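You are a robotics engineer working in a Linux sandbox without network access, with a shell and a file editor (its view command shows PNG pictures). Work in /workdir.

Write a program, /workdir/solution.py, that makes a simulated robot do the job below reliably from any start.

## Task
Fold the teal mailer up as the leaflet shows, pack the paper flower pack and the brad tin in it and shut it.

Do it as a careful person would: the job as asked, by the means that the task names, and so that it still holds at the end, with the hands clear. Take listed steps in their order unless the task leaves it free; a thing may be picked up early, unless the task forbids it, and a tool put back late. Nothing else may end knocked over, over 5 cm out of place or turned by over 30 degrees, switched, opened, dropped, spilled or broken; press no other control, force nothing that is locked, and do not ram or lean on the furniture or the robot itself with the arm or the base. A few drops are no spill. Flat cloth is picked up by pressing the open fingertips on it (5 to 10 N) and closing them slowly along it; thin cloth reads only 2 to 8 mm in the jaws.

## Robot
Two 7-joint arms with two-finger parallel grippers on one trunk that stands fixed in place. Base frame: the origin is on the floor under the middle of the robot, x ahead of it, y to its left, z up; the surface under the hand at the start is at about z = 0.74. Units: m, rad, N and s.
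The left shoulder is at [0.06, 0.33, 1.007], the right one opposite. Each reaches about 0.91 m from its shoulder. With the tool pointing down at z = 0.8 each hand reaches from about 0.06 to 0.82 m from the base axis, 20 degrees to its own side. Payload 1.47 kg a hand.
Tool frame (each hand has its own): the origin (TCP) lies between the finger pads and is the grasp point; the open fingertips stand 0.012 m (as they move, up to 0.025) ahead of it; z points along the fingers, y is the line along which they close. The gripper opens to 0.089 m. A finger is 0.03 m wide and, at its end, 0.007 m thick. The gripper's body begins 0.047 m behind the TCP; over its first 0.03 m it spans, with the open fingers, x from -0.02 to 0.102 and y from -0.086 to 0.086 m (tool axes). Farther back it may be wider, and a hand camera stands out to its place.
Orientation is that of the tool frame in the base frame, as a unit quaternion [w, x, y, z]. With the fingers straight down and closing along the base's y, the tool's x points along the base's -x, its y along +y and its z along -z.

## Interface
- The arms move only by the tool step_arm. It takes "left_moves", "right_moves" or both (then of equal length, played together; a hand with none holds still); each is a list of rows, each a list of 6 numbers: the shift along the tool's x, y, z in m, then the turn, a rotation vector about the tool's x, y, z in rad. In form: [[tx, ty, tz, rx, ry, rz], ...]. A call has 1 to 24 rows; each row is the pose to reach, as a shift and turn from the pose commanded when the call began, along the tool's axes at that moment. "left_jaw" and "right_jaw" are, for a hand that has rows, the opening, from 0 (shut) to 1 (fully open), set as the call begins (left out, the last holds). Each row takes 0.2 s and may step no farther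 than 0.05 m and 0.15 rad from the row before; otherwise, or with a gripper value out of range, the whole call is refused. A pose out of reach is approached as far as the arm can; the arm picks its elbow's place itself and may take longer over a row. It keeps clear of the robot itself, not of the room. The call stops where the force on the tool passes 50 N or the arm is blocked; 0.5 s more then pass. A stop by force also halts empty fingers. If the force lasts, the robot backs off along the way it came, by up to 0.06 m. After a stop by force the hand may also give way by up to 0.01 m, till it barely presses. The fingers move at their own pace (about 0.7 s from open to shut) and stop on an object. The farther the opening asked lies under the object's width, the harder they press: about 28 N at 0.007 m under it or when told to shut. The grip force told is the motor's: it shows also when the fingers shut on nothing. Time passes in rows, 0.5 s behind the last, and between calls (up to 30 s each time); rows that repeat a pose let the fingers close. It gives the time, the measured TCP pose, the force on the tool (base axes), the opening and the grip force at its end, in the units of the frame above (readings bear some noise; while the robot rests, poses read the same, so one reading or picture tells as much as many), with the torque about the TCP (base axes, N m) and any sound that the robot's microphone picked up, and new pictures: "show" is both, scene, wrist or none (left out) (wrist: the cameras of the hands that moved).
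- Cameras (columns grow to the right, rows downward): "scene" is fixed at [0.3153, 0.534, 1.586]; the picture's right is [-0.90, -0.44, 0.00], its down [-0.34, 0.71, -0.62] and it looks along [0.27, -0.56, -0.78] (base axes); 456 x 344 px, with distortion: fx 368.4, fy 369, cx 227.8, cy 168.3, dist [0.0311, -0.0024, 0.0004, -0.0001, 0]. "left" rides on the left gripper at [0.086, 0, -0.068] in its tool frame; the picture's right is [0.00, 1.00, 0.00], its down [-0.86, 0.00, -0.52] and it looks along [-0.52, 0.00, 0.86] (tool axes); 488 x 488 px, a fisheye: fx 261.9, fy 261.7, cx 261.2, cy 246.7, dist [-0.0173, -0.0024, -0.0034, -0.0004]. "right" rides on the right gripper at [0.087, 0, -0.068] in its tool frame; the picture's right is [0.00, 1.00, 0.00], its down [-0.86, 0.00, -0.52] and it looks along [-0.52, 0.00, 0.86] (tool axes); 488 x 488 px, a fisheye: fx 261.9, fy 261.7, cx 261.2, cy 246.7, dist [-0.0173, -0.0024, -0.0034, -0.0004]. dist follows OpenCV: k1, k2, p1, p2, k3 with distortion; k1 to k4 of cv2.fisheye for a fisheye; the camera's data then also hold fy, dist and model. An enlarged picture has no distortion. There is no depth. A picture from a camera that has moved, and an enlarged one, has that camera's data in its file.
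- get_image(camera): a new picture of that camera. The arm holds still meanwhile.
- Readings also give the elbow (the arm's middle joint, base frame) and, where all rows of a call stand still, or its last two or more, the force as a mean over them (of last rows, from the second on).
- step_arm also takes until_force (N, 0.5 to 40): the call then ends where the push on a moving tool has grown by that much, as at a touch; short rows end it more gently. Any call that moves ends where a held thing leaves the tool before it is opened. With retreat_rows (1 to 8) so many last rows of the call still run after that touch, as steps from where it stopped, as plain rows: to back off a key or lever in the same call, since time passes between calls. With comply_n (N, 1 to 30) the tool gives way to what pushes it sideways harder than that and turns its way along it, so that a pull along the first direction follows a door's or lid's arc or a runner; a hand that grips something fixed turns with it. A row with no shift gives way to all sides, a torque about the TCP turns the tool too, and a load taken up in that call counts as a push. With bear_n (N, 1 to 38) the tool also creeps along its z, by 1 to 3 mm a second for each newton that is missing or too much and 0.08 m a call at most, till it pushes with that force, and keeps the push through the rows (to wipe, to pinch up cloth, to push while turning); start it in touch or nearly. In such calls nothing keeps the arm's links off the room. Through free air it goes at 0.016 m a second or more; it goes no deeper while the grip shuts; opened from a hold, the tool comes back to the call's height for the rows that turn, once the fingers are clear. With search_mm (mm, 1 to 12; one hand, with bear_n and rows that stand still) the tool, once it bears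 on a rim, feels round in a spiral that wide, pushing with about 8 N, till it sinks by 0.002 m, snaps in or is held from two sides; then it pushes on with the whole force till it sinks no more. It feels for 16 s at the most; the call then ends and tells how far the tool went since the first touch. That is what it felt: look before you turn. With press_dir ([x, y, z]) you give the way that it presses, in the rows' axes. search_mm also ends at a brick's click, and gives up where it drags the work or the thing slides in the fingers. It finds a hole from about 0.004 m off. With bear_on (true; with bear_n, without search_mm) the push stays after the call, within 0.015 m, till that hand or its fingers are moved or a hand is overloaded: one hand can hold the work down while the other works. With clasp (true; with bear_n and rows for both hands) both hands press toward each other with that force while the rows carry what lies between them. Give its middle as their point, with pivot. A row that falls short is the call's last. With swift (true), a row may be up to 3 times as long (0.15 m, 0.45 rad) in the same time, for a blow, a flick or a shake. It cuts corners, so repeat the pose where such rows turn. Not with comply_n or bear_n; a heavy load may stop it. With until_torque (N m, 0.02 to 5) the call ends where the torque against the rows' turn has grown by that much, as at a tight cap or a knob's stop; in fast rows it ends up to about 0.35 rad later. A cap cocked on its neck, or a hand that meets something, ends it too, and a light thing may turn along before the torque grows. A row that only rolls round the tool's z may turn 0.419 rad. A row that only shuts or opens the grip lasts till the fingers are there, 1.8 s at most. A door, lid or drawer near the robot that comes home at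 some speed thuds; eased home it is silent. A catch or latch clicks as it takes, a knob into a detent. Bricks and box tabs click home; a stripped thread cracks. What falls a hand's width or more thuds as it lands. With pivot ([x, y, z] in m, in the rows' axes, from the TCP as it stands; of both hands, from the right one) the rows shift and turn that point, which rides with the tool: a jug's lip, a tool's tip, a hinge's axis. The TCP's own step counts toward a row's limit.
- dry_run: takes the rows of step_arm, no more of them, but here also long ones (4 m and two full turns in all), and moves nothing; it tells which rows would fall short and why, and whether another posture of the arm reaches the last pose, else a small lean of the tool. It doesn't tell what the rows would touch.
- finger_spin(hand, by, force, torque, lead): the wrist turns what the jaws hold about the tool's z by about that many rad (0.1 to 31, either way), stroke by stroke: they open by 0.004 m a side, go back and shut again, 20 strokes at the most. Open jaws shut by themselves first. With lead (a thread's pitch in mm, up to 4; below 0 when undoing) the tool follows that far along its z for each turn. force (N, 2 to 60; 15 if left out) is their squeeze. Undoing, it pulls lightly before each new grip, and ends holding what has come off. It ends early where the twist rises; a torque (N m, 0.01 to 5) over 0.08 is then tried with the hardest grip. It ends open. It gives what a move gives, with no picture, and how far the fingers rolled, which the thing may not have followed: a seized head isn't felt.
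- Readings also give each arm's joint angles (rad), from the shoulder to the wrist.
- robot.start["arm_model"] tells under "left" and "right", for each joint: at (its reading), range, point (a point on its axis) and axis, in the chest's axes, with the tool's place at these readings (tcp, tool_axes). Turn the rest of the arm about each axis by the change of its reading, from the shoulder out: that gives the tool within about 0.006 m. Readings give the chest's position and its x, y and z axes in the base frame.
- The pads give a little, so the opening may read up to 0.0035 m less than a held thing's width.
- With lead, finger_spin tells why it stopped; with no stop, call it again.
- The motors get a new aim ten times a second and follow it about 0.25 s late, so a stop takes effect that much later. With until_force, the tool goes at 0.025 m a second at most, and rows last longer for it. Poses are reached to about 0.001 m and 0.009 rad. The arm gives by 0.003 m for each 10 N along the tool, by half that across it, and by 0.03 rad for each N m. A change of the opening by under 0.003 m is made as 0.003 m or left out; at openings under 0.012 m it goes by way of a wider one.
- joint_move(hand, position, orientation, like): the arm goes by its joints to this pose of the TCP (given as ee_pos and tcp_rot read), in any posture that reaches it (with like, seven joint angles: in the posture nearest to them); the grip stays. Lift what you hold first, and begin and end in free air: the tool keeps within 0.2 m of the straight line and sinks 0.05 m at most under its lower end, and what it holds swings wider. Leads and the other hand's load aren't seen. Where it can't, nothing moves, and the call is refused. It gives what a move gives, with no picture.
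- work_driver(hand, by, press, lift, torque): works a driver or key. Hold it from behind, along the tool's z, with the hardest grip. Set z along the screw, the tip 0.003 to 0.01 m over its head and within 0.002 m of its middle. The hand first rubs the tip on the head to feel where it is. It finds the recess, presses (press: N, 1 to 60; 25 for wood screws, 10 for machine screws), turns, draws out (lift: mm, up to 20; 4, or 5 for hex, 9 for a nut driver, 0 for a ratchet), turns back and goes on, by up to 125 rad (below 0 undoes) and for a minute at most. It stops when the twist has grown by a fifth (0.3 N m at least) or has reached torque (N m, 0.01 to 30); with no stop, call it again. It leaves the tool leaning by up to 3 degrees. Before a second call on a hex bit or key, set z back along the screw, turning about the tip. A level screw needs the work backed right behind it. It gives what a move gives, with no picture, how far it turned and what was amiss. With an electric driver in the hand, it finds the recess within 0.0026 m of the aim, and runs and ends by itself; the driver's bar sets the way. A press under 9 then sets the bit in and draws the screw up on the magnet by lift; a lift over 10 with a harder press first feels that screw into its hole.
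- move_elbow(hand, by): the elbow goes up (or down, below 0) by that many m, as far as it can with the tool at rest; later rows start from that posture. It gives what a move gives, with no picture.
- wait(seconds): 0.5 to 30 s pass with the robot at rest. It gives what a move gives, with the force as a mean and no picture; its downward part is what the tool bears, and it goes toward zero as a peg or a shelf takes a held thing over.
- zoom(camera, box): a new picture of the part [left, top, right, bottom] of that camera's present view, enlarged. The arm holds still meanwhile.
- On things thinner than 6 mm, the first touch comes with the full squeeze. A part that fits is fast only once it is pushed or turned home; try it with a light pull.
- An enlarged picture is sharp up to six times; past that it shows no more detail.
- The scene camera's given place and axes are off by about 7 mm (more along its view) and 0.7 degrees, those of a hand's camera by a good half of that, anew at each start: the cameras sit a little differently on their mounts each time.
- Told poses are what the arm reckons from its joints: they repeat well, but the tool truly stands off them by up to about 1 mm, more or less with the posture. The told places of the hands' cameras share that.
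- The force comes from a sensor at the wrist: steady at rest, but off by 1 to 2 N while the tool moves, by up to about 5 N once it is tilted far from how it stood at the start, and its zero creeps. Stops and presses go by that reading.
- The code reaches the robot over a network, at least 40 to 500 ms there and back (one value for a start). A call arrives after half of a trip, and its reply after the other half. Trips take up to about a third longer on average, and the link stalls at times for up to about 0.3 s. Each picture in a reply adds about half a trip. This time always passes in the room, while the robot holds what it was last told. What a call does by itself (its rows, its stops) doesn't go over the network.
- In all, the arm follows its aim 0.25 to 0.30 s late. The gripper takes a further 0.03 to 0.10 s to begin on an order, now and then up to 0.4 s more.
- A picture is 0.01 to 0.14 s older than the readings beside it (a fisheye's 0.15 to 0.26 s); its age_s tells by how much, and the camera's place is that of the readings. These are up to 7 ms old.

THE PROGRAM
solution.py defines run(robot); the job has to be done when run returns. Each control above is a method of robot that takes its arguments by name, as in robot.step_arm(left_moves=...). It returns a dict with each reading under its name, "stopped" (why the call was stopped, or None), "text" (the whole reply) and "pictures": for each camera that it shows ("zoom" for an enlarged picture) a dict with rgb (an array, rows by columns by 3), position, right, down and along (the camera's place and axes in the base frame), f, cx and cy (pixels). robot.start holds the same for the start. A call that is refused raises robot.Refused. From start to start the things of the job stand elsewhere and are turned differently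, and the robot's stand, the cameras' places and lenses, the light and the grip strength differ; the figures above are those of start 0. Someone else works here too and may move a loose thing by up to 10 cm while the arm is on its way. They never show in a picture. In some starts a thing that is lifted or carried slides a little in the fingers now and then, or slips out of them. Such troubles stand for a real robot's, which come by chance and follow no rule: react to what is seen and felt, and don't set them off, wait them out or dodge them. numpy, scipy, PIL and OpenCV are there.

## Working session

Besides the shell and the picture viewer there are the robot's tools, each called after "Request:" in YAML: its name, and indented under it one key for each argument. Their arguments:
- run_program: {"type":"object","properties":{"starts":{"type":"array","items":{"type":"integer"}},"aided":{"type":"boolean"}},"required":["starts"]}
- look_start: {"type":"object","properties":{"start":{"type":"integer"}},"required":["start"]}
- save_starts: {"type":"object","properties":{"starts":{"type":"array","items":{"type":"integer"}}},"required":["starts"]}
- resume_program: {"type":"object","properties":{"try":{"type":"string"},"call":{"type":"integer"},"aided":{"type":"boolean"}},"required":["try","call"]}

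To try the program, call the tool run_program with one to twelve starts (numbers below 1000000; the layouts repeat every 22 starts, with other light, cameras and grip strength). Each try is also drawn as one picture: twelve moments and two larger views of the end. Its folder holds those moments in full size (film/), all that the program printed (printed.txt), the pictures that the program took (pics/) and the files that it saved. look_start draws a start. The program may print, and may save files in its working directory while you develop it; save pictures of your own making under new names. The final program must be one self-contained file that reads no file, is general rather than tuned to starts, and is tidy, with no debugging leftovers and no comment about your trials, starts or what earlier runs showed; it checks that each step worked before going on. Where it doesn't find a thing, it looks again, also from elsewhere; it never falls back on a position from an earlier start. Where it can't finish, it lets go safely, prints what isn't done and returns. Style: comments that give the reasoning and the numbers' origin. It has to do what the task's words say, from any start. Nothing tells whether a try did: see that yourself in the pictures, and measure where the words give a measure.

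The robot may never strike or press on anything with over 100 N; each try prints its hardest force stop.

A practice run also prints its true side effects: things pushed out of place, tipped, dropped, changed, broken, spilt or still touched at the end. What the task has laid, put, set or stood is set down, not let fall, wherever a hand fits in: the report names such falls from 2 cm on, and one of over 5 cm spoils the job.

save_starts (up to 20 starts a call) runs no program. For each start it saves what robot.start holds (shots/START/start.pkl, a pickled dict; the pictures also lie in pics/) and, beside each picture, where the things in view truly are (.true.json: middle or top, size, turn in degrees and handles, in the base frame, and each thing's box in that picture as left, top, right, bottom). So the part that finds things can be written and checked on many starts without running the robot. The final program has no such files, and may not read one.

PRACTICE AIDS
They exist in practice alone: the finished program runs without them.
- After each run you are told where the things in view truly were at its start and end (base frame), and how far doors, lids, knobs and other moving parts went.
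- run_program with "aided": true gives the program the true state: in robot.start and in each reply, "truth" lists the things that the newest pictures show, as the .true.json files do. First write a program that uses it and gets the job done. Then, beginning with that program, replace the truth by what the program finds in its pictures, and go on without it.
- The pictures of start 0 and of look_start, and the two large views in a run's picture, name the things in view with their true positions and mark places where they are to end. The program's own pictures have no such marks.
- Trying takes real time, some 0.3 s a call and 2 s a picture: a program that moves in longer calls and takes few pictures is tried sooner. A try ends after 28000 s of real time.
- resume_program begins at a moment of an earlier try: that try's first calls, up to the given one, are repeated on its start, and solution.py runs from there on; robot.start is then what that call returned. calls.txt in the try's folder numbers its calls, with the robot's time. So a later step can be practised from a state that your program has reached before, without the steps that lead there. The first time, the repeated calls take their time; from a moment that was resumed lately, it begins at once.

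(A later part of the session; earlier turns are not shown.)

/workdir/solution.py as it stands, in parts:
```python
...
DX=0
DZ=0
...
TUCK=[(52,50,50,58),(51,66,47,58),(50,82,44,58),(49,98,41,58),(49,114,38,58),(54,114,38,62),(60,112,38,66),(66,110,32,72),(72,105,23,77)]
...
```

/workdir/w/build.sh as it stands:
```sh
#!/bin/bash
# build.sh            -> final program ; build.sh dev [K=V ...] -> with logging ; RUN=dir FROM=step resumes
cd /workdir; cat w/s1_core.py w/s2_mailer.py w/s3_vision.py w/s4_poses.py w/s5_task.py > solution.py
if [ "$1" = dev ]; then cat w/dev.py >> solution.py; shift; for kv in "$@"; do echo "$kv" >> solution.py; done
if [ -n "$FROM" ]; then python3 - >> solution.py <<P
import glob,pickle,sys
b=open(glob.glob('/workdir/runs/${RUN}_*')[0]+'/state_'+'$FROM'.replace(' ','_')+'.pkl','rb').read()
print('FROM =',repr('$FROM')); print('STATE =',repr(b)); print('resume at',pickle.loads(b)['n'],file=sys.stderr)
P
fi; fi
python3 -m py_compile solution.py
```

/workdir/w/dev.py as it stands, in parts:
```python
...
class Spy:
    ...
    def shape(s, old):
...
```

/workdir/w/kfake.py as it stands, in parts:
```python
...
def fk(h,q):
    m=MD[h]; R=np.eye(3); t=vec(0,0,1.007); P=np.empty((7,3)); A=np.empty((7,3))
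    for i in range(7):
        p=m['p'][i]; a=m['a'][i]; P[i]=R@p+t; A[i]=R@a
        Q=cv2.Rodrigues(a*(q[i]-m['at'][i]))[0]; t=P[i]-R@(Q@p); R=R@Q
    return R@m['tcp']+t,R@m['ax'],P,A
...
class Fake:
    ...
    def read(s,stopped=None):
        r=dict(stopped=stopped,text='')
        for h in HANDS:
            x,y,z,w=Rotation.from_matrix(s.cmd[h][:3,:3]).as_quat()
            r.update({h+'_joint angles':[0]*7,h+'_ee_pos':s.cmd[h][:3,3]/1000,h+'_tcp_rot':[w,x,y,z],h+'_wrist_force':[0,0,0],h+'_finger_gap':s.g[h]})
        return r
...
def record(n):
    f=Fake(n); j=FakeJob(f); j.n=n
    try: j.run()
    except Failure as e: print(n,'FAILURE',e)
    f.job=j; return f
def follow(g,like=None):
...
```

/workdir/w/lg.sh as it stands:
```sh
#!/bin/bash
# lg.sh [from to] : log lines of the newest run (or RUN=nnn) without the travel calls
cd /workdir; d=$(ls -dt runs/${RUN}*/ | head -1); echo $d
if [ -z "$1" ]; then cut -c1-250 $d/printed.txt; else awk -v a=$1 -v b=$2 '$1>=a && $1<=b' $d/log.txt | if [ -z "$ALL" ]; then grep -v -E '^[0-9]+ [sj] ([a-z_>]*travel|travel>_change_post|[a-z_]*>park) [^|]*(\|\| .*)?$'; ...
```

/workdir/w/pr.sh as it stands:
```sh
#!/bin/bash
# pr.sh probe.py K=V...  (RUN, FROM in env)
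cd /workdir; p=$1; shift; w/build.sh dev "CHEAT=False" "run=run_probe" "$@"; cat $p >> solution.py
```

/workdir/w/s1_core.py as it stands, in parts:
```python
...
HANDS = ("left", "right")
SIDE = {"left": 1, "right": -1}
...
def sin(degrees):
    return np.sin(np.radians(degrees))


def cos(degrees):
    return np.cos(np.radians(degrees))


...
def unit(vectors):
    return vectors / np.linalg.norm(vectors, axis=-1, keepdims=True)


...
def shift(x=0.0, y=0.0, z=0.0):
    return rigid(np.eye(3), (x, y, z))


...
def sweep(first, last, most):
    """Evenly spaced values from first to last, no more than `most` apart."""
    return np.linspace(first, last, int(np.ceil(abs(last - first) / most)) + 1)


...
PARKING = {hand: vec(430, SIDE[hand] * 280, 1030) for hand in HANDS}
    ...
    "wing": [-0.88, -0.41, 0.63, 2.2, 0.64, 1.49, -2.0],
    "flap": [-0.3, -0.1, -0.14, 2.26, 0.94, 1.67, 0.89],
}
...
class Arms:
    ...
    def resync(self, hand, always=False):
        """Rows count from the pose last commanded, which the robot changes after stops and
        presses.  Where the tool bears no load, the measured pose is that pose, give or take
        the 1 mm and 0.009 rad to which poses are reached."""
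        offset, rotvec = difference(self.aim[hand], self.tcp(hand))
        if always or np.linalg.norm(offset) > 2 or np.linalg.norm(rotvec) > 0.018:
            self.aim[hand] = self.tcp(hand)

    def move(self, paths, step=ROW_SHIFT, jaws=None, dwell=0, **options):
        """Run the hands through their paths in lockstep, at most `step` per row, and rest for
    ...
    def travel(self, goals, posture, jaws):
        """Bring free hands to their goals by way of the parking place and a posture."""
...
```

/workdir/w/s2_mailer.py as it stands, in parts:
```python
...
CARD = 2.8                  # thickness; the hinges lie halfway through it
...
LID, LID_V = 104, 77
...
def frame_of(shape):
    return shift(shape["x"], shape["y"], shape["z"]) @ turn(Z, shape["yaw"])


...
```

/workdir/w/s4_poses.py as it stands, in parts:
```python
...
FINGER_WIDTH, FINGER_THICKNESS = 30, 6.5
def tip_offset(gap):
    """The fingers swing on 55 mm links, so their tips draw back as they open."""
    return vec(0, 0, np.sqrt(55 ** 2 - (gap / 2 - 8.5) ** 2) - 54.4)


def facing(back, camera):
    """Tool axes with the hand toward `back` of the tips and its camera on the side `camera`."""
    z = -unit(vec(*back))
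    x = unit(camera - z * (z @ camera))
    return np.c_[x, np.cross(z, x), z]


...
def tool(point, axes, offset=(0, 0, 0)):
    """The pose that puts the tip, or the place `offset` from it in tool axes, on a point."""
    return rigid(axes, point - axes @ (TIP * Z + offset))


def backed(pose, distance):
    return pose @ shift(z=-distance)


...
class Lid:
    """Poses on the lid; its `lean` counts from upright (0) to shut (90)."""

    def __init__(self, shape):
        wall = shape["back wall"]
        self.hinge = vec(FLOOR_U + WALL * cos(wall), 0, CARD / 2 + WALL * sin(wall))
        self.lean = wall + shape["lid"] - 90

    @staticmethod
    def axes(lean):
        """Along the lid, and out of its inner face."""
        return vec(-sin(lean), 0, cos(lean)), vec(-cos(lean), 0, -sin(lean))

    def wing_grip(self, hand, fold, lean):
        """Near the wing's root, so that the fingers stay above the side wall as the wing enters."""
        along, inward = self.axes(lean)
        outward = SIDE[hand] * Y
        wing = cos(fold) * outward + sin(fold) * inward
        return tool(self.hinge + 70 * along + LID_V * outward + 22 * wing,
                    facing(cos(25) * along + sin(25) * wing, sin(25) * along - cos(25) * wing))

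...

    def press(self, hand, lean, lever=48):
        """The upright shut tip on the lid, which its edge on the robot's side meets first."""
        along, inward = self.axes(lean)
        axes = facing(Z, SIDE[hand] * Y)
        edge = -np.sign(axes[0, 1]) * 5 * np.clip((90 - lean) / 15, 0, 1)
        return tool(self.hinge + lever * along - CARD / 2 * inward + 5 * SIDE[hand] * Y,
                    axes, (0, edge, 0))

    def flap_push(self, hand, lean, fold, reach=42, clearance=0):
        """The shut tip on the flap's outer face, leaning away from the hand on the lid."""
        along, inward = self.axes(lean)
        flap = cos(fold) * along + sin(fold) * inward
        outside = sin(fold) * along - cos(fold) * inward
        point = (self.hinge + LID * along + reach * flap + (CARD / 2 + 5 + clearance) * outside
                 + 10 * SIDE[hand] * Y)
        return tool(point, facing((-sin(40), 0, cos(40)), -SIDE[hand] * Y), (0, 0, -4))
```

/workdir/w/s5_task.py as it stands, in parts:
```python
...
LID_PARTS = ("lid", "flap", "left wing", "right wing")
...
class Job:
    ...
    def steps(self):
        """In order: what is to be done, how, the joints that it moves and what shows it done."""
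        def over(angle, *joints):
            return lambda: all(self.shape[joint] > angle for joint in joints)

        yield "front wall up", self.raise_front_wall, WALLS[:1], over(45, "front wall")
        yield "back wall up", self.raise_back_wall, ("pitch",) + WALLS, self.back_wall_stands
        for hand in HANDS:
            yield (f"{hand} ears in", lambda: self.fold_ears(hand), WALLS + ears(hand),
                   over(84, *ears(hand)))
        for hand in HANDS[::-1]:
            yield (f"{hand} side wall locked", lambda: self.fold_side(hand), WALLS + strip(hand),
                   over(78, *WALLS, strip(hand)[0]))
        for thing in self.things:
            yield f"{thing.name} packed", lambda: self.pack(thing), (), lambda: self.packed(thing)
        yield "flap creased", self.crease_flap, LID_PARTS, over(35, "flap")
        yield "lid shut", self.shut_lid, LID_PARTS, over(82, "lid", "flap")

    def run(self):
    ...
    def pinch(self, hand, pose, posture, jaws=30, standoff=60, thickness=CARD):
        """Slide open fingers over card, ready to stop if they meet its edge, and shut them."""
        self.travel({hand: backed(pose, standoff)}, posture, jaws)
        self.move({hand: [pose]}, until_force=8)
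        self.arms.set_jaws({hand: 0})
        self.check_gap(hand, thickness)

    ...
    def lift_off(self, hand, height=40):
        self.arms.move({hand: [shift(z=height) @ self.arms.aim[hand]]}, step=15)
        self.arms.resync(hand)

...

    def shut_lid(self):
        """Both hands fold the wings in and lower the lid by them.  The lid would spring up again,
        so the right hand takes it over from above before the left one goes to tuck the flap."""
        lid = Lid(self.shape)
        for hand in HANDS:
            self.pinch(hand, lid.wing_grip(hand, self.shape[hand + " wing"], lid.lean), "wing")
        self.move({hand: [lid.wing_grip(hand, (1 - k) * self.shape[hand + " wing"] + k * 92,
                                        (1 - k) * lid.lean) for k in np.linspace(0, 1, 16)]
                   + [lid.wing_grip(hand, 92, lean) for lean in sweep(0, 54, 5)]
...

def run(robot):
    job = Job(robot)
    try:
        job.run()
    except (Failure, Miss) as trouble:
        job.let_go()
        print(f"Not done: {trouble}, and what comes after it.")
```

```bash
cd /workdir && W=230 w/lg.sh 0 146 | sed -E 's/ (RIW|LIW|RWT|LWT|RFE|LFE|RBE|LBE|ROW|LOW|RW|LW|BW|FW)=[0-9]+//g; s/s run_probe>probe//'
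```

```text
runs/054_start9/
1  R[32.4 -4.7 83.3] F[-0.1 0. 4.5] g0.0 e2.9 || M(506,0,0,t0) lid=51 flap=48
2  L[-17.4 81.1 85.4] F[-0.2 -0.1 0.] g22.1 e0.7 R[32.5 -4.7 83.2] F[0. 0.2 4.6] g0.0 e2.9 || M(506,0,0,t0) lid=52 flap=48
3  L[-58.8 128.5 163.9] F[0.2 -0.1 -0.2] g22.1 e0.6 R[31.9 -4.4 82.4] F[0.9 0.9 4.5] g0.0 e2.0 || M(504,0,0,t0) lid=52 flap=48
4  L[-83.8 9.8 148.6] F[-0.3 0. 0.4] g0.0 e0.6 || M(503,0,0,t0) lid=52 flap=48
5  L[-77. 10.4 119.2] F[0.3 -0.1 0.4] g0.0 e0.3 R[31.2 -5.1 81.6] F[0. -0.1 3.9] g0.0 e1.1 || M(503,0,0,t0) lid=51 flap=50
6  L[-70.7 10.3 109.1] F[-0.7 -0.4 0.9] g0.0 e0.4 R[31.2 -5. 81.6] F[0.1 -0.2 3.5] g0.0 e1.1 || M(503,0,0,t0) lid=51 flap=63
7  L[-62.4 10.1 102.] F[-1.9 -0.4 1.2] g0.0 e1.0 R[31.2 -5. 81.6] F[0.4 -0.2 3.2] g0.0 e1.1 || M(503,0,0,t0) lid=51 flap=77
8  L[-52.5 9.8 97.1] F[-3.4 -0.2 0.9] g0.0 e1.5 R[31.9 -4.8 82.3] F[1.4 0.3 4.4] g0.0 e1.9 || M(505,0,0,t0) lid=52 flap=91
9  L[-42.5 9.8 93.1] F[-4.5 -0.2 1.] g0.0 e1.9 R[32.4 -5.1 82.7] F[2.5 0.1 4.5] g0.0 e2.4 || M(506,0,0,t0) lid=52 flap=109
10  L[-44. 9.9 85.4] F[-3.4 0.6 1.5] g0.0 e1.2 R[30.9 -4.7 80.6] F[1.6 0.1 4.4] g0.0 e2.1 || M(506,0,0,t0) lid=56 flap=111
11  L[-47.7 10. 75.] F[-2.9 0. 1.3] g0.0 e1.2 R[28.9 -5. 77.6] F[0.6 0.1 3.8] g0.0 e0.9 || M(506,0,0,t0) lid=63 flap=108
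12  L[-49.2 9.9 70.4] F[-2.5 -0.4 0.1] g0.0 e0.8 R[28.4 -4.7 76.6] F[1.5 0.2 5.8] g0.0 e3.1 || M(507,0,0,t0) lid=66 flap=105
13  L[-51.4 10.4 69.2] F[0.3 0.1 -0.5] g0.0 e0.5 R[28.2 -4.6 76.2] F[1.2 -0.5 9.1] g0.0 e5.6 || M(507,0,0,t0) lid=66 flap=105
```

```bash
cd /workdir && cat > w/p1.py <<'E'

def probe(job):
    self = job; lid = Lid(job.shape)
    hand = 'left'; self.arms.aim[hand] = frame_of(self.shape) @ lid.wing_grip(hand, 88, 54)
    beside = frame_of(self.shape) @ shift(y=3 * SIDE[hand]) @ lid.wing_grip(hand, 88, 54)
    job.shape['x'] += DX; job.shape['z'] += DZ
    beside = np.linalg.inv(frame_of(self.shape)) @ beside
    self.move({"right": [shift(z=15) @ lid.press("right", 56, 40), lid.press("right", 56, 40)]}, step=5)
    away = shift(y=47 * SIDE[hand]) @ backed(beside, 42)
    self.move({hand: [beside] * 3 + [backed(beside, 42), away], 'right': [lid.press("right", l, 40) for l in (56, 58, 61)]}, jaws={hand: 22}, step=12)
    self.move({"left": [shift(z=70) @ away, lid.flap_push("left", *TUCK[0][:3], clearance=30)]}, jaws={"left": 0})
    for stage in TUCK:
        job.move({"left": [lid.flap_push("left", *stage[:3])], "right": [lid.press("right", *stage[3:])]}, step=5)
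    clear = lid.flap_push("left", *TUCK[-1][:3], clearance=30)
    self.move({"left": [clear, shift(0, 120, 60) @ clear]}, step=20)
    self.move({"right": [lid.press("right", *s) for s in ((80, 60), (86, 70))]}, step=3)
    home = lid.press("right", 90, 88)
    self.move({"right": [home, shift(z=-3) @ home]}, step=3)
    self.lift_off("right", 60)
    self.arms.robot.wait(seconds=5)
E
RUN=052 FROM='lid shut' w/pr.sh w/p1.py DX=-1.5 DZ=-1 "TUCK=[(57,50,50,61,40),(54,66,47,60,40),(51,82,44,57,40),(49,98,41,57,40),(49,114,38,57,40),(54,114,38,61,40),(60,112,38,67,44),(66,110,32,73,50)]"
```

```text
resume at 89
```

Request:
resume_program:
  try: "052_start9"
  call: 466
  aided: true

```text
start 9: the program ran to its end; ended at 888 s after 16 calls; force stops 0; side effects: none; picture: runs/055_start9/film.png
truly, at the start (base frame, m): teal mailer middle [0.598, 0.081, 0.741], turned -57.0 degrees; paper flower pack middle [0.664, 0.335, 0.749], turned -37.0 degrees; teal mailer inside top [0.601, 0.083, 0.743], turned -57.0 degrees; brad tin middle [0.628, -0.219, 0.749], turned -178.0 degrees; teal mailer left inner wall middle [0.497, 0.237, 0.741], turned to 0.0 degrees (shut 90.0, open 0.0); teal mailer left wall top middle [0.515, 0.209, 0.741], turned to 0.0 degrees (shut 90.0, open 0.0); teal mailer left back ear middle [0.608, 0.217, 0.741], turned to 0.0 degrees (shut 90.0, open 0.0); teal mailer left outer wall middle [0.533, 0.181, 0.741], turned to -0.0 degrees (shut 90.0, open 0.0); teal mailer left lid wing middle [0.684, 0.255, 0.741], turned to 0.0 degrees (shut 90.0, open 0.0); teal mailer right front ear middle [0.587, -0.055, 0.741], turned to -0.0 degrees (shut 90.0, open 0.0); teal mailer left front ear middle [0.469, 0.127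, 0.741], turned to -0.0 degrees (shut 90.0, open 0.0); teal mailer front wall middle [0.527, 0.035, 0.741], turned to 0.0 degrees (shut 90.0, open 0.0); teal mailer back wall middle [0.668, 0.126, 0.741], turned to -0.0 degrees (shut 90.0, open 0.0); teal mailer lid middle [0.737, 0.171, 0.741], turned to -0.0 degrees (shut 90.0, open 0.0); teal mailer tuck flap middle [0.804, 0.214, 0.741], turned to -0.0 degrees (shut 90.0, open 0.0); teal mailer right outer wall middle [0.662, -0.019, 0.741], turned to -0.0 degrees (shut 90.0, open 0.0)
truly, at the end (base frame, m): teal mailer middle [0.491, -0.002, 0.741], turned -92.0 degrees; teal mailer lid middle [0.495, -0.002, 0.822], turned to 66.5 degrees (shut 90.0, open 0.0); teal mailer tuck flap middle [0.421, 0.001, 0.835], turned to 36.1 degrees (shut 90.0, open 0.0); teal mailer right lid wing middle [0.484, -0.079, 0.802], turned to 88.4 degrees (shut 90.0, open 0.0); teal mailer front wall middle [0.438, 0.0, 0.772], turned to 90.0 degrees (shut 90.0, open 0.0); teal mailer right wall top middle [0.488, -0.087, 0.803], turned to 82.2 degrees (shut 90.0, open 0.0); teal mailer left lid wing middle [0.489, 0.076, 0.802], turned to 88.4 degrees (shut 90.0, open 0.0); teal mailer left wall top middle [0.494, 0.083, 0.803], turned to 81.8 degrees (shut 90.0, open 0.0); teal mailer back wall middle [0.544, -0.004, 0.772], turned to 91.2 degrees (shut 90.0, open 0.0); teal mailer right inner wall middle [0.488, -0.083, 0.773], turned to 97.1 degrees (shut 90.0, open 0.0); teal mailer left inner wall middle [0.494, 0.079, 0.773], turned to 97.4 degrees (shut 90.0, open 0.0); teal mailer right outer wall middle [0.488, -0.09, 0.772], turned to 89.6 degrees (shut 90.0, open 0.0); teal mailer left outer wall middle [0.494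, 0.087, 0.772], turned to 89.6 degrees (shut 90.0, open 0.0)
truly, parts that move: teal mailer left inner wall turns from 90 (shut) to 0 (open) degrees: 0 at the start, 0 to 97.5 on the way, 97.4 at the end; teal mailer left wall top turns from 90 (shut) to 0 (open) degrees: 0 at the start, 0 to 81.8 on the way, 81.8 at the end; teal mailer left back ear turns from 90 (shut) to 0 (open) degrees: 0 at the start, 0 to 0 on the way, 0 at the end; teal mailer left outer wall turns from 90 (shut) to 0 (open) degrees: -0 at the start, -0 to 89.6 on the way, 89.6 at the end; teal mailer left lid wing turns from 90 (shut) to 0 (open) degrees: 0 at the start, 0 to 88.9 on the way, 88.4 at the end; teal mailer right front ear turns from 90 (shut) to 0 (open) degrees: -0 at the start, -0 to -0 on the way, -0 at the end; teal mailer left front ear turns from 90 (shut) to 0 (open) degrees: -0 at the start, -0 to -0 on the way, -0 at the end; teal mailer front wall turns from 90 (shut) to 0 (open) degrees: 0 at the start, 0 to 90 on the way, 90 at the end
```

```bash
cd /workdir && cat > w/ll.sh <<'E'
W=${W:-230} /workdir/w/lg.sh ${1:-0} ${2:-999} | sed -E 's/ (RIW|LIW|RWT|LWT|RFE|LFE|RBE|LBE|ROW|LOW|BW|FW)=[0-9]+//g; s/s run_probe>probe//'
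E
chmod +x w/ll.sh; w/ll.sh
```

```text
runs/055_start9/
1  R[26.7 -4. 89.5] F[-0.3 -0.2 5.6] g0.0 e3.9 || M(506,0,0,t0) LW=88 lid=52 flap=48 RW=88
2  L[-56.6 129.6 94.8] F[-0.3 0. -0.5] g22.1 e1.3 R[25.2 -4. 87.4] F[1. -0.2 6.] g0.0 e4.8 || M(506,0,0,t0) LW=88 lid=55 flap=44 RW=88
3  L[-90.9 10.6 136.5] F[0.2 0. -0.3] g0.0 e0.8 R[24.6 -3.7 86.2] F[0.8 0.2 5.4] g0.0 e3.5 || M(505,0,0,t0) LW=88 lid=56 flap=44 RW=88
4  L[-81.4 10.1 107.5] F[0.1 -0.2 0.1] g0.0 e0.3 R[24.4 -3.7 85.9] F[0.7 0.2 5.2] g0.0 e3.2 || M(505,0,0,t0) LW=88 lid=56 flap=49 RW=88
5  L[-73.3 10.6 103.] F[-0.5 -0.1 0.5] g0.0 e0.9 R[24.4 -3.8 85.9] F[0.7 1.5 4.3] g0.0 e2.6 || M(505,0,0,t0) LW=88 lid=56 flap=57 RW=88
6  L[-62.5 10.3 99.7] F[-1.2 -0.9 1.2] g0.0 e0.6 R[24.5 -4.8 85.2] F[0.3 0.2 1.7] g0.0 e0.4 || M(506,0,0,t0) LW=88 lid=58 flap=65 RW=88
7  L[-51.4 10.1 97.2] F[-1.4 0. 1.6] g0.0 e0.7 R[24.8 -4.1 86.6] F[-0.3 -0.1 3.] g0.0 e1.5 || M(511,1,0,t0) LW=88 lid=59 flap=71 RW=88
8  L[-42. 10.1 93.2] F[-2.7 0. 1.1] g0.0 e1.4 R[25.1 -4.4 86.2] F[0.9 -0.1 2.8] g0.0 e1.0 || M(519,1,0,t0) LW=88 lid=64 flap=68 RW=88
9  L[-43.6 10.1 85.5] F[-1.1 0.3 1.7] g0.0 e1.0 R[23. -4.7 83.1] F[-0.2 0.2 1.6] g0.0 e0.4 || M(520,0,0,t0) LW=88 lid=69 flap=66 RW=88
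10  L[-47.2 9.6 75.1] F[-0.4 0.2 1.6] g0.0 e0.9 R[17.6 -4.4 81.5] F[-0.4 0.1 1.2] g0.0 e0.8 || M(520,0,0,t0) LW=89 lid=74 flap=62 RW=89
11  L[-48.9 10.5 70.] F[-1.4 0.1 0.6] g0.0 e0.8 R[11.2 -4.7 78.7] F[0.4 0.2 1.9] g0.0 e1.0 || M(520,1,0,t0) LW=89 lid=76 flap=60 RW=89
12  L[-78.7 130. 131.8] F[0.2 0.1 -0.3] g0.0 e0.5 || M(521,0,0,t0) LW=89 lid=76 flap=48 RW=89
13  R[-15.7 -4.6 69.8] F[0.2 0.6 3.3] g0.0 e1.1 || M(505,-1,-2,t0) LW=89 lid=85 flap=47 RW=89
14  R[-32.5 -4.1 67.6] F[1.8 -1. 11.6] g0.0 e7.3 || M(494,-1,-2,t0) LW=89 lid=86 flap=36 RW=89
15 s probe>lift_off R[-35.9 -4.9 120.6] F[-0.6 0.1 0.8] g0.0 e0.6 || M(491,-2,-2,t0) LW=88 lid=66 flap=36 RW=88
16 w run_probe>probe || M(491,-2,-2,t0) LW=88 lid=66 flap=36 RW=88
```

```bash
cd /workdir; cat w/kfake.py; cat w/kplan.py | head -60; cat w/kfam.py
```

```text
"kinematic stand-in for the real program; records per-posture segments"
import sys,pickle,json,glob,inspect
SRC=''.join(open(f'/workdir/w/{f}.py').read() for f in ('s1_core','s2_mailer','s3_vision','s4_poses','s5_task'))
exec(compile(SRC,'prog','exec'))
np.set_printoptions(precision=2,suppress=True,linewidth=200)
MM=pickle.load(open('/workdir/shots/0/start.pkl','rb'))['arm_model']
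MD={h:dict(p=np.array(m['point']),a=unit(np.array(m['axis'])),at=np.array(m['at']),tcp=np.array(m['tcp']),ax=np.array(m['tool_axes']).T) for h,m in MM.items()}
RG=np.array(MM['left']['range'])
def fk(h,q):
    m=MD[h]; R=np.eye(3); t=vec(0,0,1.007); P=np.empty((7,3)); A=np.empty((7,3))
    for i in range(7):
        p=m['p'][i]; a=m['a'][i]; P[i]=R@p+t; A[i]=R@a
        Q=cv2.Rodrigues(a*(q[i]-m['at'][i]))[0]; t=P[i]-R@(Q@p); R=R@Q
    return R@m['tcp']+t,R@m['ax'],P,A
def ik(h,T,q,it=40):
    q=np.array(q,float); p=T[:3,3]/1000; R=T[:3,:3]
    for k in range(it):
        x,Rt,P,A=fk(h,q); e=np.concatenate([p-x,0.3*cv2.Rodrigues(R@Rt.T)[0].ravel()]); n=np.linalg.norm(e)
        if n<4e-4: break
        d=x-P; J=np.vstack([A[:,1]*d[:,2]-A[:,2]*d[:,1],A[:,2]*d[:,0]-A[:,0]*d[:,2],A[:,0]*d[:,1]-A[:,1]*d[:,0],0.3*A.T])
        dq=J.T@np.linalg.solve(J@J.T+1e-4*np.eye(6),e); q=q+dq*min(1,0.3/np.abs(dq).max())
    return q,n
def truth(n):
    T={}
    for f in glob.glob(f'/workdir/shots/{n}/pics/*.true.json'):
        j=json.load(open(f)); j=j['things'] if isinstance(j,dict) else j
        for t in j: T[t['name']]=t
    return T
EDGE=[379,435,383,431,436,328,433,385,337,438,334,339,435,386,434,437,436,388,384,433,339,341]
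class Fake:
    class Refused(Exception): pass
    def __init__(s,n):
        s.st=pickle.load(open(f'/workdir/shots/{n}/start.pkl','rb')); s.n=0; s.t=0; s.g={h:.0888 for h in HANDS}
        a=Arms.__new__(Arms); a.reading=s.st; s.cmd={h:a.tcp(h) for h in HANDS}
        s.seg={h:dict(hand=h,name='start',like=s.st[h+'_joint angles'],poses=[s.cmd[h]],where=[''],t=[0]) for h in HANDS}; s.segs=list(s.seg.values())
        s.start=s.read()
    def read(s,stopped=None):
        r=dict(stopped=stopped,text='')
        for h in HANDS:
            x,y,z,w=Rotation.from_matrix(s.cmd[h][:3,:3]).as_quat()
            r.update({h+'_joint angles':[0]*7,h+'_ee_pos':s.cmd[h][:3,3]/1000,h+'_tcp_rot':[w,x,y,z],h+'_wrist_force':[0,0,0],h+'_finger_gap':s.g[h]})
        return r
    def where(s):
        f=sys._getframe(); o=[]
        while f:
            if f.f_code.co_filename=='prog': o.append(f.f_code.co_name)
            f=f.f_back
        return '>'.join(x for x in o[::-1] if x not in('run','<lambda>','move','_call'))
    def step_arm(s,**k):
        s.n+=1; stop=None; w=s.where()
        for h in HANDS:
            rows=k.get(h+'_moves')
            if rows is None: continue
            assert 1<=len(rows)<=24
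            if 'touch' in w: rows=rows[:-3] or rows; stop='touch'
            if h+'_jaw' in k: assert 0<=k[h+'_jaw']<=1; s.g[h]=k[h+'_jaw']*.0888
            T0=s.cmd[h]
            for i,r in enumerate(rows):
                T=moved(T0,1000*vec(*r[:3]),r[3:]); d,a=difference(s.cmd[h],T)
                assert np.linalg.norm(d)<=50 and np.linalg.norm(a)<=.15,'row too long'
                s.cmd[h]=T; g=s.seg[h]; d,a=difference(g['poses'][-1],T)
                if np.linalg.norm(d)>15 or np.linalg.norm(a)>.06: g['poses'].append(T); g['where'].append(w); g['t'].append(s.t+.2*i)
            n=len(rows)
        s.t+=n*.2+.8; return s.read(stop)
    def posture(s,hand,like):
        s.n+=2; x,R=fk(hand,like)[:2]; T=rigid(R,1000*x); s.cmd[hand]=T
        s.t+=5; g=dict(hand=hand,name=[k for k,v in POSTURES.items() if np.allclose(v,like)][0],like=like,poses=[T],where=[s.where()],t=[s.t],prev=s.seg[hand]); s.seg[hand]=g; s.segs.append(g)
        return s.read()
def _cp(a,hand,goal): a.reading=a.robot.posture(hand,goal); a.aim[hand]=a.tcp(hand)
Arms._change_posture=_cp
class FakeJob(Job):
    def survey(s):
        s.arms.travel({h:survey_pose(h,530,180) for h in HANDS},'down',WIDE_OPEN); s.arms.travel({h:viewpoint(h) for h in HANDS},'side',WIDE_OPEN)
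        T=truth(s.n); m=T['teal mailer']; s.shape=flat_shape(1000*m['centre'][0],1000*m['centre'][1],740,m['yaw']+90); s.edge=EDGE[s.n]
        for t in s.things:
            c=T[t.name]; t.place=vec(1000*c['centre'][0],1000*c['centre'][1],wrap(c['yaw'],180)); t.find=lambda *a,t=t:t.place.copy()
    def views(s,hands=HANDS): s.pics+=len(hands)
    def look(s,j): s.arms.travel({h:viewpoint(h) for h in HANDS},'side',WIDE_OPEN); s.views()
    def check_back_wall(s): s.views()
    def check_grip(s,*a): pass
    def check_gap(s,*a): pass
    def packed(s,t): t.place=s.in_tray(2,t.slot); return Job.packed(s,t)
    pics=0
def record(n):
    f=Fake(n); j=FakeJob(f); j.n=n
    try: j.run()
    except Failure as e: print(n,'FAILURE',e)
    f.job=j; return f
def follow(g,like=None):
    h=g['hand']; q=np.array(g['like'] if like is None else like,float); poses=g['poses']
    if like is not None and g['name']!='start':
        i=0
        while i+1<len(poses) and np.linalg.norm(poses[i+1][:3,3]-PARKING[h])<max(12,np.linalg.norm(poses[i][:3,3]-PARKING[h])): i+=1
        x,R=fk(h,q)[:2]; T=rigid(R,1000*x); d,r=difference(T,poses[i]); n=int(max(np.linalg.norm(r)/.1,np.linalg.norm(d)/30))+1
        poses=[moved(T,d*k/n,r*k/n) for k in range(n)]+poses[i:]
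    out=[]
    for T in poses:
        q,e=ik(h,T,q,12); out.append(np.r_[q,e])
    return np.array(out)
def spheres(h,q):
    x,R,P,A=fk(h,q); a=A[4]*np.sign(A[4]@(P[4]-P[3]))
    pts=[P[3],P[4]-.3*a,P[4]-.15*a,P[4],P[6]]+[x+R@vec(*p) for p in ((0,0,-.15),(0,0,-.08),(0,.03,0),(0,-.03,0),(.087,0,-.075),(-.04,0,-.11))]
    return np.array(pts),np.array([.07,.055,.05,.055,.05,.05,.05,.03,.03,.03,.03])
def clearance(h,q):
    p,r=spheres(h,q); y=p[:,1]*SIDE[h]
    box=np.linalg.norm(np.maximum(0,np.maximum(vec(.42,-.135,.7)-p,p-vec(.67,.135,.965))),axis=1)
    return dict(box=(box-r).min(),table=(p[:,2]-r).min()-.79,wall=.645-(y+r).max() if h=='right' else 1,mid=(y-r).min()-.02,leaf=.76-(p[:,0]+r).max())
def path_clear(h,q0,q1):
    C=[clearance(h,q0+(q1-q0)*k) for k in np.linspace(0,1,16)]; return {k:min(c[k] for c in C) for k in C[0]}
def margins(g,Q):
    h=g['hand']; q=Q[:,:7]; el=np.array([fk(h,x)[2][3] for x in q[::3]]); y=el[:,1]*SIDE[h]
    dq=np.abs(np.diff(q,axis=0)).max() if len(q)>1 else 0
    return dict(lo=(q-RG[:,0]).min(),hi=(RG[:,1]-q).min()+(.1 if (RG[:,1]-q).min(0).argmin()==3 else 0),elz=(el[:,2].min()-.92)*5,ely=(y.min()-.08)*4,wall=(.575-y.max())*8 if h=='right' else 1,dq=(.5-dq)*2,err=.6-200*Q[:,7].max())
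if __name__=='__main__':
    for n in map(int,sys.argv[1:]):
        f=record(n); print('start',n,'calls',f.n,'time',round(f.t),'pics',f.job.pics); seen=set()
        for g in f.segs:
            Q=g['Q']=follow(g); m=margins(g,Q); w=min(m,key=m.get)
            if 'prev' in g:
                c=path_clear(g['hand'],g['prev']['Q'][-1,:7],Q[0,:7]); k=min(c,key=c.get); key=(g['prev']['name'],g['name'],k,round(c[k],2))
                if c[k]<.03 and key not in seen: seen.add(key); print('   JM',g['hand'],*key,g['where'][0][:50])
            if m[w]<.15 and g['name']!='start':
                key=(g['hand'],g['name'],w,round(m[w],1))
                if key in seen: continue
                seen.add(key); q=Q[:,:7]
                i={'lo':(q-RG[:,0]).min(1).argmin(),'hi':(RG[:,1]-q).min(1).argmin(),'err':Q[:,7].argmax(),'dq':np.abs(np.diff(q,axis=0)).max(1).argmax() if len(q)>1 else 0}.get(w,0)
                print('  ',g['hand'],g['name'],w,round(m[w],2),g['where'][min(i,len(g['where'])-1)][:60],q[i])
"python w/kplan.py NAME starts... : best posture over all its segments"
import sys; sys.argv,args=sys.argv[:1],sys.argv[1:]
exec(open('/workdir/w/kfake.py').read().split("if __name__")[0])
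segs=[g for n in args[1:] for g in record(int(n)).segs]
def parked(g):
    x,R=fk(g['hand'],POSTURES[g['name']])[:2]; return rigid(R,PARKING[g['hand']])
    h=g['hand']; P=g['poses']; i=0
    while i+1<len(P) and np.linalg.norm(P[i+1][:3,3]-PARKING[h])<max(12,np.linalg.norm(P[i][:3,3]-PARKING[h])): i+=1
    return rigid(P[i][:3,:3],PARKING[h])
for name in args[0].split(','):
    G=[];seen=set()
    for g in segs:
        key=(len(g['poses'])//3,tuple(np.round(np.abs(g['poses'][len(g['poses'])//2][:3,3])/20)))
        if g['name']==name and key not in seen: seen.add(key); G.append(g)
    G.sort(key=lambda g:-len(g['poses']))
    rng=np.random.default_rng(0); h=G[0]['hand']; T=parked(G[0]); C=[ik(h,T,POSTURES[name],100)[0]]
    for k in range(400):
        if len(args[0].split(':'))>1: pass
        q,e=ik(h,T,rng.uniform(RG[:,0]*.6,RG[:,1]*.8),60); q=(q+np.pi)%(2*np.pi)-np.pi
        el=fk(h,q)[2][3]
        if e<1e-3 and (q>RG[:,0]).all() and (q<RG[:,1]).all() and el[2]>.95 and (abs(el[1])<.575 or name=='swing') and all(np.abs(q-o).max()>.15 for o in C): C.append(q)
        if len(C)>70: break
    res=[]
    for i,q in enumerate(C):
        worst=(9,''); Qs=[]
        for g in G:
            Q=follow(g,q); m=margins(g,Q); S=np.array(POSTURES['side']); m['jm']=5*min(min(path_clear(g['hand'],S,Q[k,:7]).values()) for k in (0,-1)); w=min(m,key=m.get); worst=min(worst,(m[w],w)); Qs.append(Q)
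            if worst[0]<-.3 and i: break
        Q=np.vstack(Qs); res.append((worst,q,Q,i))
    print(name,len(G),'segments',len(C),'candidates')
    for w,q,Q,i in [res[0]]+sorted(res[1:],key=lambda r:-r[0][0])[:4]:
        el=np.array([fk(h,x)[2][3] for x in Q[::5,:7]]); y=el[:,1]*SIDE[h]
        print(f"  {'*' if i==0 else ' '}{w[0]:5.2f} {w[1]:3s}",np.round(q,2).tolist(),' '.join(f'{a:.1f}:{b:.1f}' for a,b in zip(Q.min(0)[:7],Q.max(0)[:7])),f'y{y.min():.2f}:{y.max():.2f} z{el[:,2].min():.2f}')
"python w/kfam.py NAME start [skip]: postures for the work part only (from the first goal on)"
import sys; sys.argv,args=sys.argv[:1],sys.argv[1:]
exec(open('/workdir/w/kfake.py').read().split("if __name__")[0])
g=[g for g in record(int(args[1])).segs if g['name']==args[0]][int(args[2]) if len(args)>2 else 0]; h=g['hand']
P=[T for T,w in zip(g['poses'],g['where']) if 'travel' not in w]
rng=np.random.default_rng(0); C=[]
for k in range(600):
    q,e=ik(h,P[0],rng.uniform(RG[:,0]*.6,RG[:,1]*.8),60); q=(q+np.pi)%(2*np.pi)-np.pi; el=fk(h,q)[2][3]
    if e<1e-3 and (q>RG[:,0]).all() and (q<RG[:,1]).all() and el[2]>.92 and all(np.abs(q-o).max()>.15 for o in C): C.append(q)
res=[]
for q in C:
    G=dict(hand=h,name='start',like=q,poses=P); Q=follow(G); m=margins(G,Q); w=min(m,key=m.get); res.append((m[w],w,q,Q))
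for m,w,q,Q in sorted(res,key=lambda r:-r[0])[:14]:
    el=np.array([fk(h,x)[2][3] for x in Q[::3,:7]]); y=el[:,1]*SIDE[h]
    print(f"{m:5.2f} {w:4s}",np.round(q,2).tolist(),' '.join(f'{a:.1f}:{b:.1f}' for a,b in zip(Q.min(0)[:7],Q.max(0)[:7])),f'y{y.min():.2f}:{y.max():.2f} z{el[:,2].min():.2f}')
```

```bash
cd /workdir && python3 - <<'E'
s=open('w/s4_poses.py').read()
a=s.index("    def press(self, hand, lean"); b=s.index("    def flap_push(")
s=s[:a]+'''    def brace(self, hand, lean):
        """Open jaws from the side, astride the back hinge: one fingertip stands behind the back
        wall and the other on the lid.  Both are loaded edgewise, where they are stiff."""
        along, inward = self.axes(lean)
        behind = self.hinge + (CARD / 2 + 1, 0, -10)
        upon = self.hinge + 61 * along - CARD / 2 * inward
        normal = unit(np.cross(Y, upon - behind))
        return tool((behind + upon) / 2,
                    facing(cos(55) * normal + sin(55) * SIDE[hand] * Y, normal),
                    tip_offset(self.BRACE_GAP) - FINGER_WIDTH / 2 * X)

    def press(self, hand, lean):
        """The upright shut tip near the lid's front edge, its side on the robot's side first."""
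        along, inward = self.axes(lean)
        axes = facing(Z, SIDE[hand] * Y)
        edge = -np.sign(axes[0, 1]) * 5 * np.clip((90 - lean) / 15, 0, 1)
        return tool(self.hinge + 85 * along - CARD / 2 * inward, axes, (0, edge, 0))

'''+s[b:]
s=s.replace('''to shut (90)."""

''','''to shut (90)."""

    BRACE_GAP = 67

''').replace("def flap_push(self, hand, lean, fold, reach=42, clearance=0):","def flap_push(self, hand, lean, fold, reach, clearance=0):").replace("""        point = (self.hinge + LID * along + reach * flap + (CARD / 2 + 5 + clearance) * outside
                 + 10 * SIDE[hand] * Y)""","""        point = self.hinge + LID * along + reach * flap + (CARD / 2 + 5 + clearance) * outside""")
open('w/s4_poses.py','w').write(s)
s=open('w/s5_task.py').read()
a=s.index("    def shut_lid(self):"); b=s.index("def run(robot):")
s=s[:a]+'''    def lower_lid(self, lid):
        """Both hands fold the wings in and lower the lid by them as far as the fingers fit."""
        for hand in HANDS:
            self.pinch(hand, lid.wing_grip(hand, self.shape[hand + " wing"], lid.lean), "wing")
        self.move({hand: [lid.wing_grip(hand, (1 - k) * self.shape[hand + " wing"] + k * 92,
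                                        (1 - k) * lid.lean) for k in np.linspace(0, 1, 16)]
                   + [lid.wing_grip(hand, 92, lean) for lean in sweep(0, 54, 5)]
                   + [lid.wing_grip(hand, 88, 54)] for hand in HANDS})
        self.shape.update({"lid": 53, "left wing": 88, "right wing": 88})

    def leave_wing(self, hand, lid):
        beside = shift(y=3 * SIDE[hand]) @ lid.wing_grip(hand, 88, 54)
        away = shift(y=47 * SIDE[hand]) @ backed(beside, 42)
        self.move({hand: [beside]}, jaws={hand: 22}, dwell=1)
        self.move({hand: [backed(beside, 42), away, shift(z=70) @ away]}, step=12)
        self.arms.resync(hand)

    def tuck_flap(self):
        """Let go now, the lid would spring up again and the flap's 4 N would push the mailer away.
        So the right hand braces both before the left one leaves its wing for the flap."""
        lid = Lid(self.shape)
        wings_out = lid.lean < 35
        if wings_out:
            self.lower_lid(lid)
            self.leave_wing("right", lid)
        braced = lid.brace("right", 56)
        self.travel({"right": shift(25, 0, 40) @ braced}, "brace", lid.BRACE_GAP)
        self.move({"right": [shift(5, 0, 12) @ braced, braced]}, step=6)
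        # Lean of the lid, and lean, fold and reach for the tip on the flap.  The tip keeps
        # sliding toward the hinge, for then its friction holds the lid up against the brace.
        # The flap passes over the front wall at a lean of 56 and is inside it from 60 on.
        stages = ((56, 53, 50, 51), (56, 53, 66, 48), (56, 53, 82, 46), (56, 53, 98, 44),
                  (56, 53, 113, 42), (61, 59, 112, 41), (67, 65, 109, 33), (73, 71, 104, 24))
        ready = lid.flap_push("left", *stages[0][1:], clearance=30)
        if wings_out:
            self.leave_wing("left", lid)
            self.move({"left": [ready]}, jaws={"left": 0})
        else:
            self.travel({"left": ready}, "wing", 0)
        self.move({"left": [lid.flap_push("left", *stage[1:]) for stage in stages],
                   "right": [lid.brace("right", stage[0]) for stage in stages]}, step=5)
        clear = lid.flap_push("left", *stages[-1][1:], clearance=30)
        self.move({"left": [clear, shift(0, 120, 60) @ clear]}, step=20)
        self.move({"right": [shift(12, 0, 40) @ lid.brace("right", stages[-1][0])]}, step=8)
        self.shape.update({"lid": 66, "flap": 105})

    def shut_lid(self):
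        """Pressed 3 below its place, which is about 10 N, the lid lies on the walls."""
        lid = Lid(self.shape)
        self.travel({"right": shift(z=25) @ lid.press("right", lid.lean)}, "far", 0)
        self.move({"right": [lid.press("right", lean) for lean in sweep(lid.lean, 90, 6)]
                   + [shift(z=-3) @ lid.press("right", 90)]}, step=3)
        self.lift_off("right", 60)
        self.shape.update({"lid": 180 - self.shape["back wall"], "flap": 90})


'''+s[b:]
s=s.replace('''        yield "lid shut", self''','''        yield "flap tucked in", self.tuck_flap, LID_PARTS, over(58, "lid", "flap")
        yield "lid shut", self''')
open('w/s5_task.py','w').write(s)
s=open('w/s1_core.py').read()
s=s.replace('''    "flap": [''','''    "brace": [-0.26, -0.19, -0.12, 2.27, 0.85, 1.55, -2.17],
    "flap": [''')
open('w/s1_core.py','w').write(s)
k=open('w/kfake.py').read()
k=k.replace("t.find=lambda *a,t=t:t.place.copy()","t.find=lambda *a,t=t:t.place.copy()")
open('w/kfake.py','w').write(k)
E
python3 w/kfake.py 9 21; python3 w/kplan.py brace 9 21
```

```text
start 9 calls 400 time 883 pics 40
   left down lo 0.05 travel>park [ 0.34 -0.14 -0.21  1.98  0.01  1.56 -3.01]
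   right down lo 0.05 travel>park [ 0.34 -0.14 -0.21  1.98  0.01  1.56 -3.01]
   right down lo 0.11 fold_side>square_walls [ 0.42  0.58 -0.07  1.6   0.29  1.21 -2.94]
   right roll lo 0.04 travel>park [ 0.72  0.2  -0.69  1.67 -3.01 -1.32  0.  ]
   JM right roll side leaf 0.01 travel
   left roll lo 0.04 travel>park [ 0.72  0.2  -0.69  1.67 -3.01 -1.32  0.  ]
   left down lo 0.11 travel>park [ 0.24 -0.5  -0.08  2.37 -0.08  1.09 -2.94]
   left wing hi 0.12 tuck_flap>leave_wing [ 0.42  0.21  0.47  2.8  -2.24  1.35  2.93]
   right wing hi 0.12 tuck_flap>leave_wing [ 0.42  0.21  0.47  2.8  -2.24  1.35  2.93]
start 21 calls 401 time 886 pics 40
   left down lo 0.05 travel>park [ 0.34 -0.14 -0.21  1.98  0.01  1.56 -3.01]
   right down lo 0.05 travel>park [ 0.34 -0.14 -0.21  1.98  0.01  1.56 -3.01]
   right down lo 0.11 fold_side>square_walls [ 0.44  0.53 -0.07  1.69  0.3   1.18 -2.94]
   right roll lo 0.04 travel>park [ 0.71  0.2  -0.68  1.67 -3.02 -1.32  0.01]
   JM right roll side leaf 0.01 travel
   left roll lo 0.04 travel>park [ 0.71  0.2  -0.68  1.67 -3.02 -1.32  0.01]
   left down lo 0.08 travel>park [ 0.18 -0.5  -0.02  2.38 -0.04  1.09 -2.97]
   left wing hi 0.14 tuck_flap>leave_wing [ 0.24  0.22  0.71  2.84 -2.2   1.41  2.92]
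   right wing hi 0.14 tuck_flap>leave_wing [ 0.24  0.22  0.71  2.84 -2.2   1.41  2.92]
brace 2 segments 45 candidates
  * 0.59 err [-0.26, -0.19, -0.12, 2.27, 0.85, 1.55, -2.17] -0.3:0.1 -0.2:0.8 -0.1:0.2 1.4:2.3 0.8:1.1 1.1:1.8 -2.2:-1.4 y0.30:0.35 z1.17
    0.59 err [0.03, -0.21, -0.39, 2.27, 0.81, 1.51, -2.14] 0.0:0.3 -0.2:0.8 -0.4:-0.1 1.4:2.3 0.8:1.2 1.2:1.8 -2.1:-1.4 y0.26:0.35 z1.17
    0.59 jm  [0.19, -0.22, -0.53, 2.28, 0.79, 1.49, -2.12] 0.2:0.5 -0.2:0.8 -0.6:-0.2 1.4:2.3 0.8:1.3 1.3:1.8 -2.1:-1.4 y0.24:0.36 z1.17
    0.59 err [-0.51, -0.19, 0.11, 2.26, 0.88, 1.59, -2.19] -0.6:-0.1 -0.2:0.8 0.1:0.4 1.4:2.3 0.8:1.0 1.0:1.8 -2.2:-1.3 y0.32:0.35 z1.16
    0.59 err [-0.67, -0.19, 0.26, 2.26, 0.89, 1.61, -2.21] -0.7:-0.1 -0.2:0.9 0.3:0.6 1.4:2.3 0.8:0.9 0.9:1.8 -2.2:-1.3 y0.32:0.36 z1.16
```

```bash
cd /workdir && sed -i '/"brace": \[/d' w/s1_core.py && sed -i 's/@ braced}, "brace",/@ braced}, "side",/' w/s5_task.py && cat > /tmp/k.py <<'E'
import sys; sys.argv=sys.argv[:1]
exec(open('/workdir/w/kfake.py').read().split("if __name__")[0])
R={}
for n in (9,21,19,0):
    f=record(n)
    for g in f.segs:
        g['Q']=follow(g)
        if 'prev' in g:
            q0,q1=g['prev']['Q'][-1,:7],g['Q'][0,:7]; P=np.array([fk(g['hand'],q0+(q1-q0)*k)[0] for k in np.linspace(0,1,12)])*1000
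            k=(g['prev']['name'],g['name']); v=(round(P[:,2].min()),round(np.linalg.norm(P-PARKING[g['hand']],axis=1).max()))
            R[k]=(min(R.get(k,v)[0],v[0]),max(R.get(k,v)[1],v[1]))
print(R)
E
python3 /tmp/k.py; python3 - <<'E'
import pickle,shutil
shutil.copy('/workdir/runs/052_start9/state_lid_shut.pkl','/workdir/runs/052_start9/state_flap_tucked_in.pkl')
E
RUN=052 FROM='flap tucked in' w/build.sh dev "TRIES=1" "CHEAT=False"
```

```text
{('start', 'down'): (1028, 49), ('down', 'side'): (994, 48), ('side', 'down'): (998, 44), ('side', 'far'): (999, 41), ('far', 'side'): (1004, 37), ('side', 'fork'): (960, 119), ('fork', 'side'): (990, 55), ('side', 'swing'): (1030, 58), ('swing', 'side'): (1028, 50), ('side', 'vise'): (955, 301), ('side', 'side'): (1028, 2), ('vise', 'side'): (973, 299), ('vise', 'down'): (1028, 303), ('side', 'roll'): (950, 329), ('roll', 'side'): (978, 320), ('side', 'wing'): (1030, 11), ('down', 'flap'): (988, 57), ('wing', 'side'): (948, 217), ('flap', 'side'): (1028, 5)}resume at 89
```

Request:
resume_program:
  try: "052_start9"
  call: 442
  aided: true

```text
start 9: the program ran to its end; ended at 916 s after 55 calls; force stops 0; side effects: none; picture: runs/056_start9/film.png
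truly, at the start (base frame, m): teal mailer middle [0.598, 0.081, 0.741], turned -57.0 degrees; paper flower pack middle [0.664, 0.335, 0.749], turned -37.0 degrees; teal mailer inside top [0.601, 0.083, 0.743], turned -57.0 degrees; brad tin middle [0.628, -0.219, 0.749], turned -178.0 degrees; teal mailer left inner wall middle [0.497, 0.237, 0.741], turned to 0.0 degrees (shut 90.0, open 0.0); teal mailer left wall top middle [0.515, 0.209, 0.741], turned to 0.0 degrees (shut 90.0, open 0.0); teal mailer left back ear middle [0.608, 0.217, 0.741], turned to 0.0 degrees (shut 90.0, open 0.0); teal mailer left outer wall middle [0.533, 0.181, 0.741], turned to -0.0 degrees (shut 90.0, open 0.0); teal mailer left lid wing middle [0.684, 0.255, 0.741], turned to 0.0 degrees (shut 90.0, open 0.0); teal mailer right front ear middle [0.587, -0.055, 0.741], turned to -0.0 degrees (shut 90.0, open 0.0); teal mailer left front ear middle [0.469, 0.127, 0.741], turned to -0.0 degrees (shut 90.0, open 0.0); teal mailer front wall middle [0.527, 0.035, 0.741], turned to 0.0 degrees (shut 90.0, open 0.0); teal mailer back wall middle [0.668, 0.126, 0.741], turned to -0.0 degrees (shut 90.0, open 0.0); teal mailer lid middle [0.737, 0.171, 0.741], turned to -0.0 degrees (shut 90.0, open 0.0); teal mailer tuck flap middle [0.804, 0.214, 0.741], turned to -0.0 degrees (shut 90.0, open 0.0); teal mailer right outer wall middle [0.662, -0.019, 0.741], turned to -0.0 degrees (shut 90.0, open 0.0)
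truly, at the end (base frame, m): teal mailer right wall top middle [0.504, -0.086, 0.803], turned to 82.3 degrees (shut 90.0, open 0.0); teal mailer left wall top middle [0.503, 0.084, 0.803], turned to 81.9 degrees (shut 90.0, open 0.0); teal mailer right outer wall middle [0.504, -0.089, 0.772], turned to 89.6 degrees (shut 90.0, open 0.0); teal mailer left outer wall middle [0.503, 0.088, 0.772], turned to 89.6 degrees (shut 90.0, open 0.0); teal mailer right lid wing middle [0.504, -0.078, 0.779], turned to 89.0 degrees (shut 90.0, open 0.0); teal mailer left lid wing middle [0.503, 0.077, 0.779], turned to 89.0 degrees (shut 90.0, open 0.0); teal mailer right inner wall middle [0.503, -0.082, 0.773], turned to 97.0 degrees (shut 90.0, open 0.0); teal mailer left inner wall middle [0.503, 0.081, 0.773], turned to 97.4 degrees (shut 90.0, open 0.0); teal mailer lid middle [0.503, -0.001, 0.801], turned to 89.9 degrees (shut 90.0, open 0.0); teal mailer back wall middle [0.556, -0.001, 0.772], turned to 91.3 degrees (shut 90.0, open 0.0); teal mailer front wall middle [0.449, -0.001, 0.772], turned to 89.1 degrees (shut 90.0, open 0.0)
truly, parts that move: teal mailer left inner wall turns from 90 (shut) to 0 (open) degrees: 0 at the start, 0 to 97.7 on the way, 97.4 at the end; teal mailer left wall top turns from 90 (shut) to 0 (open) degrees: 0 at the start, 0 to 81.9 on the way, 81.9 at the end; teal mailer left back ear turns from 90 (shut) to 0 (open) degrees: 0 at the start, 0 to 89.5 on the way, 89.5 at the end; teal mailer left outer wall turns from 90 (shut) to 0 (open) degrees: -0 at the start, -0 to 89.6 on the way, 89.6 at the end; teal mailer left lid wing turns from 90 (shut) to 0 (open) degrees: 0 at the start, -0.4 to 92.2 on the way, 89 at the end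; teal mailer right front ear turns from 90 (shut) to 0 (open) degrees: -0 at the start, -0 to -0 on the way, -0 at the end; teal mailer left front ear turns from 90 (shut) to 0 (open) degrees: -0 at the start, -0 to -0 on the way, -0 at the end; teal mailer front wall turns from 90 (shut) to 0 (open) degrees: 0 at the start, 0 to 89.8 on the way, 89.1 at the end
[0] == flap tucked in
[42] look x=506(-1.2) y=0(+0.8) yaw=0(-0.2) lid=71(+0.3) flap=103(+3.1) LW=88(-0.5) RW=88(-0.5)
[42] == lid shut
[55] look x=503(-0.4) y=-1(+0.2) yaw=0(-0.1) lid=90(-1.2) flap=90(+0.2) LW=89(-1.0) RW=89(-1.0)
ALL DONE 55
```

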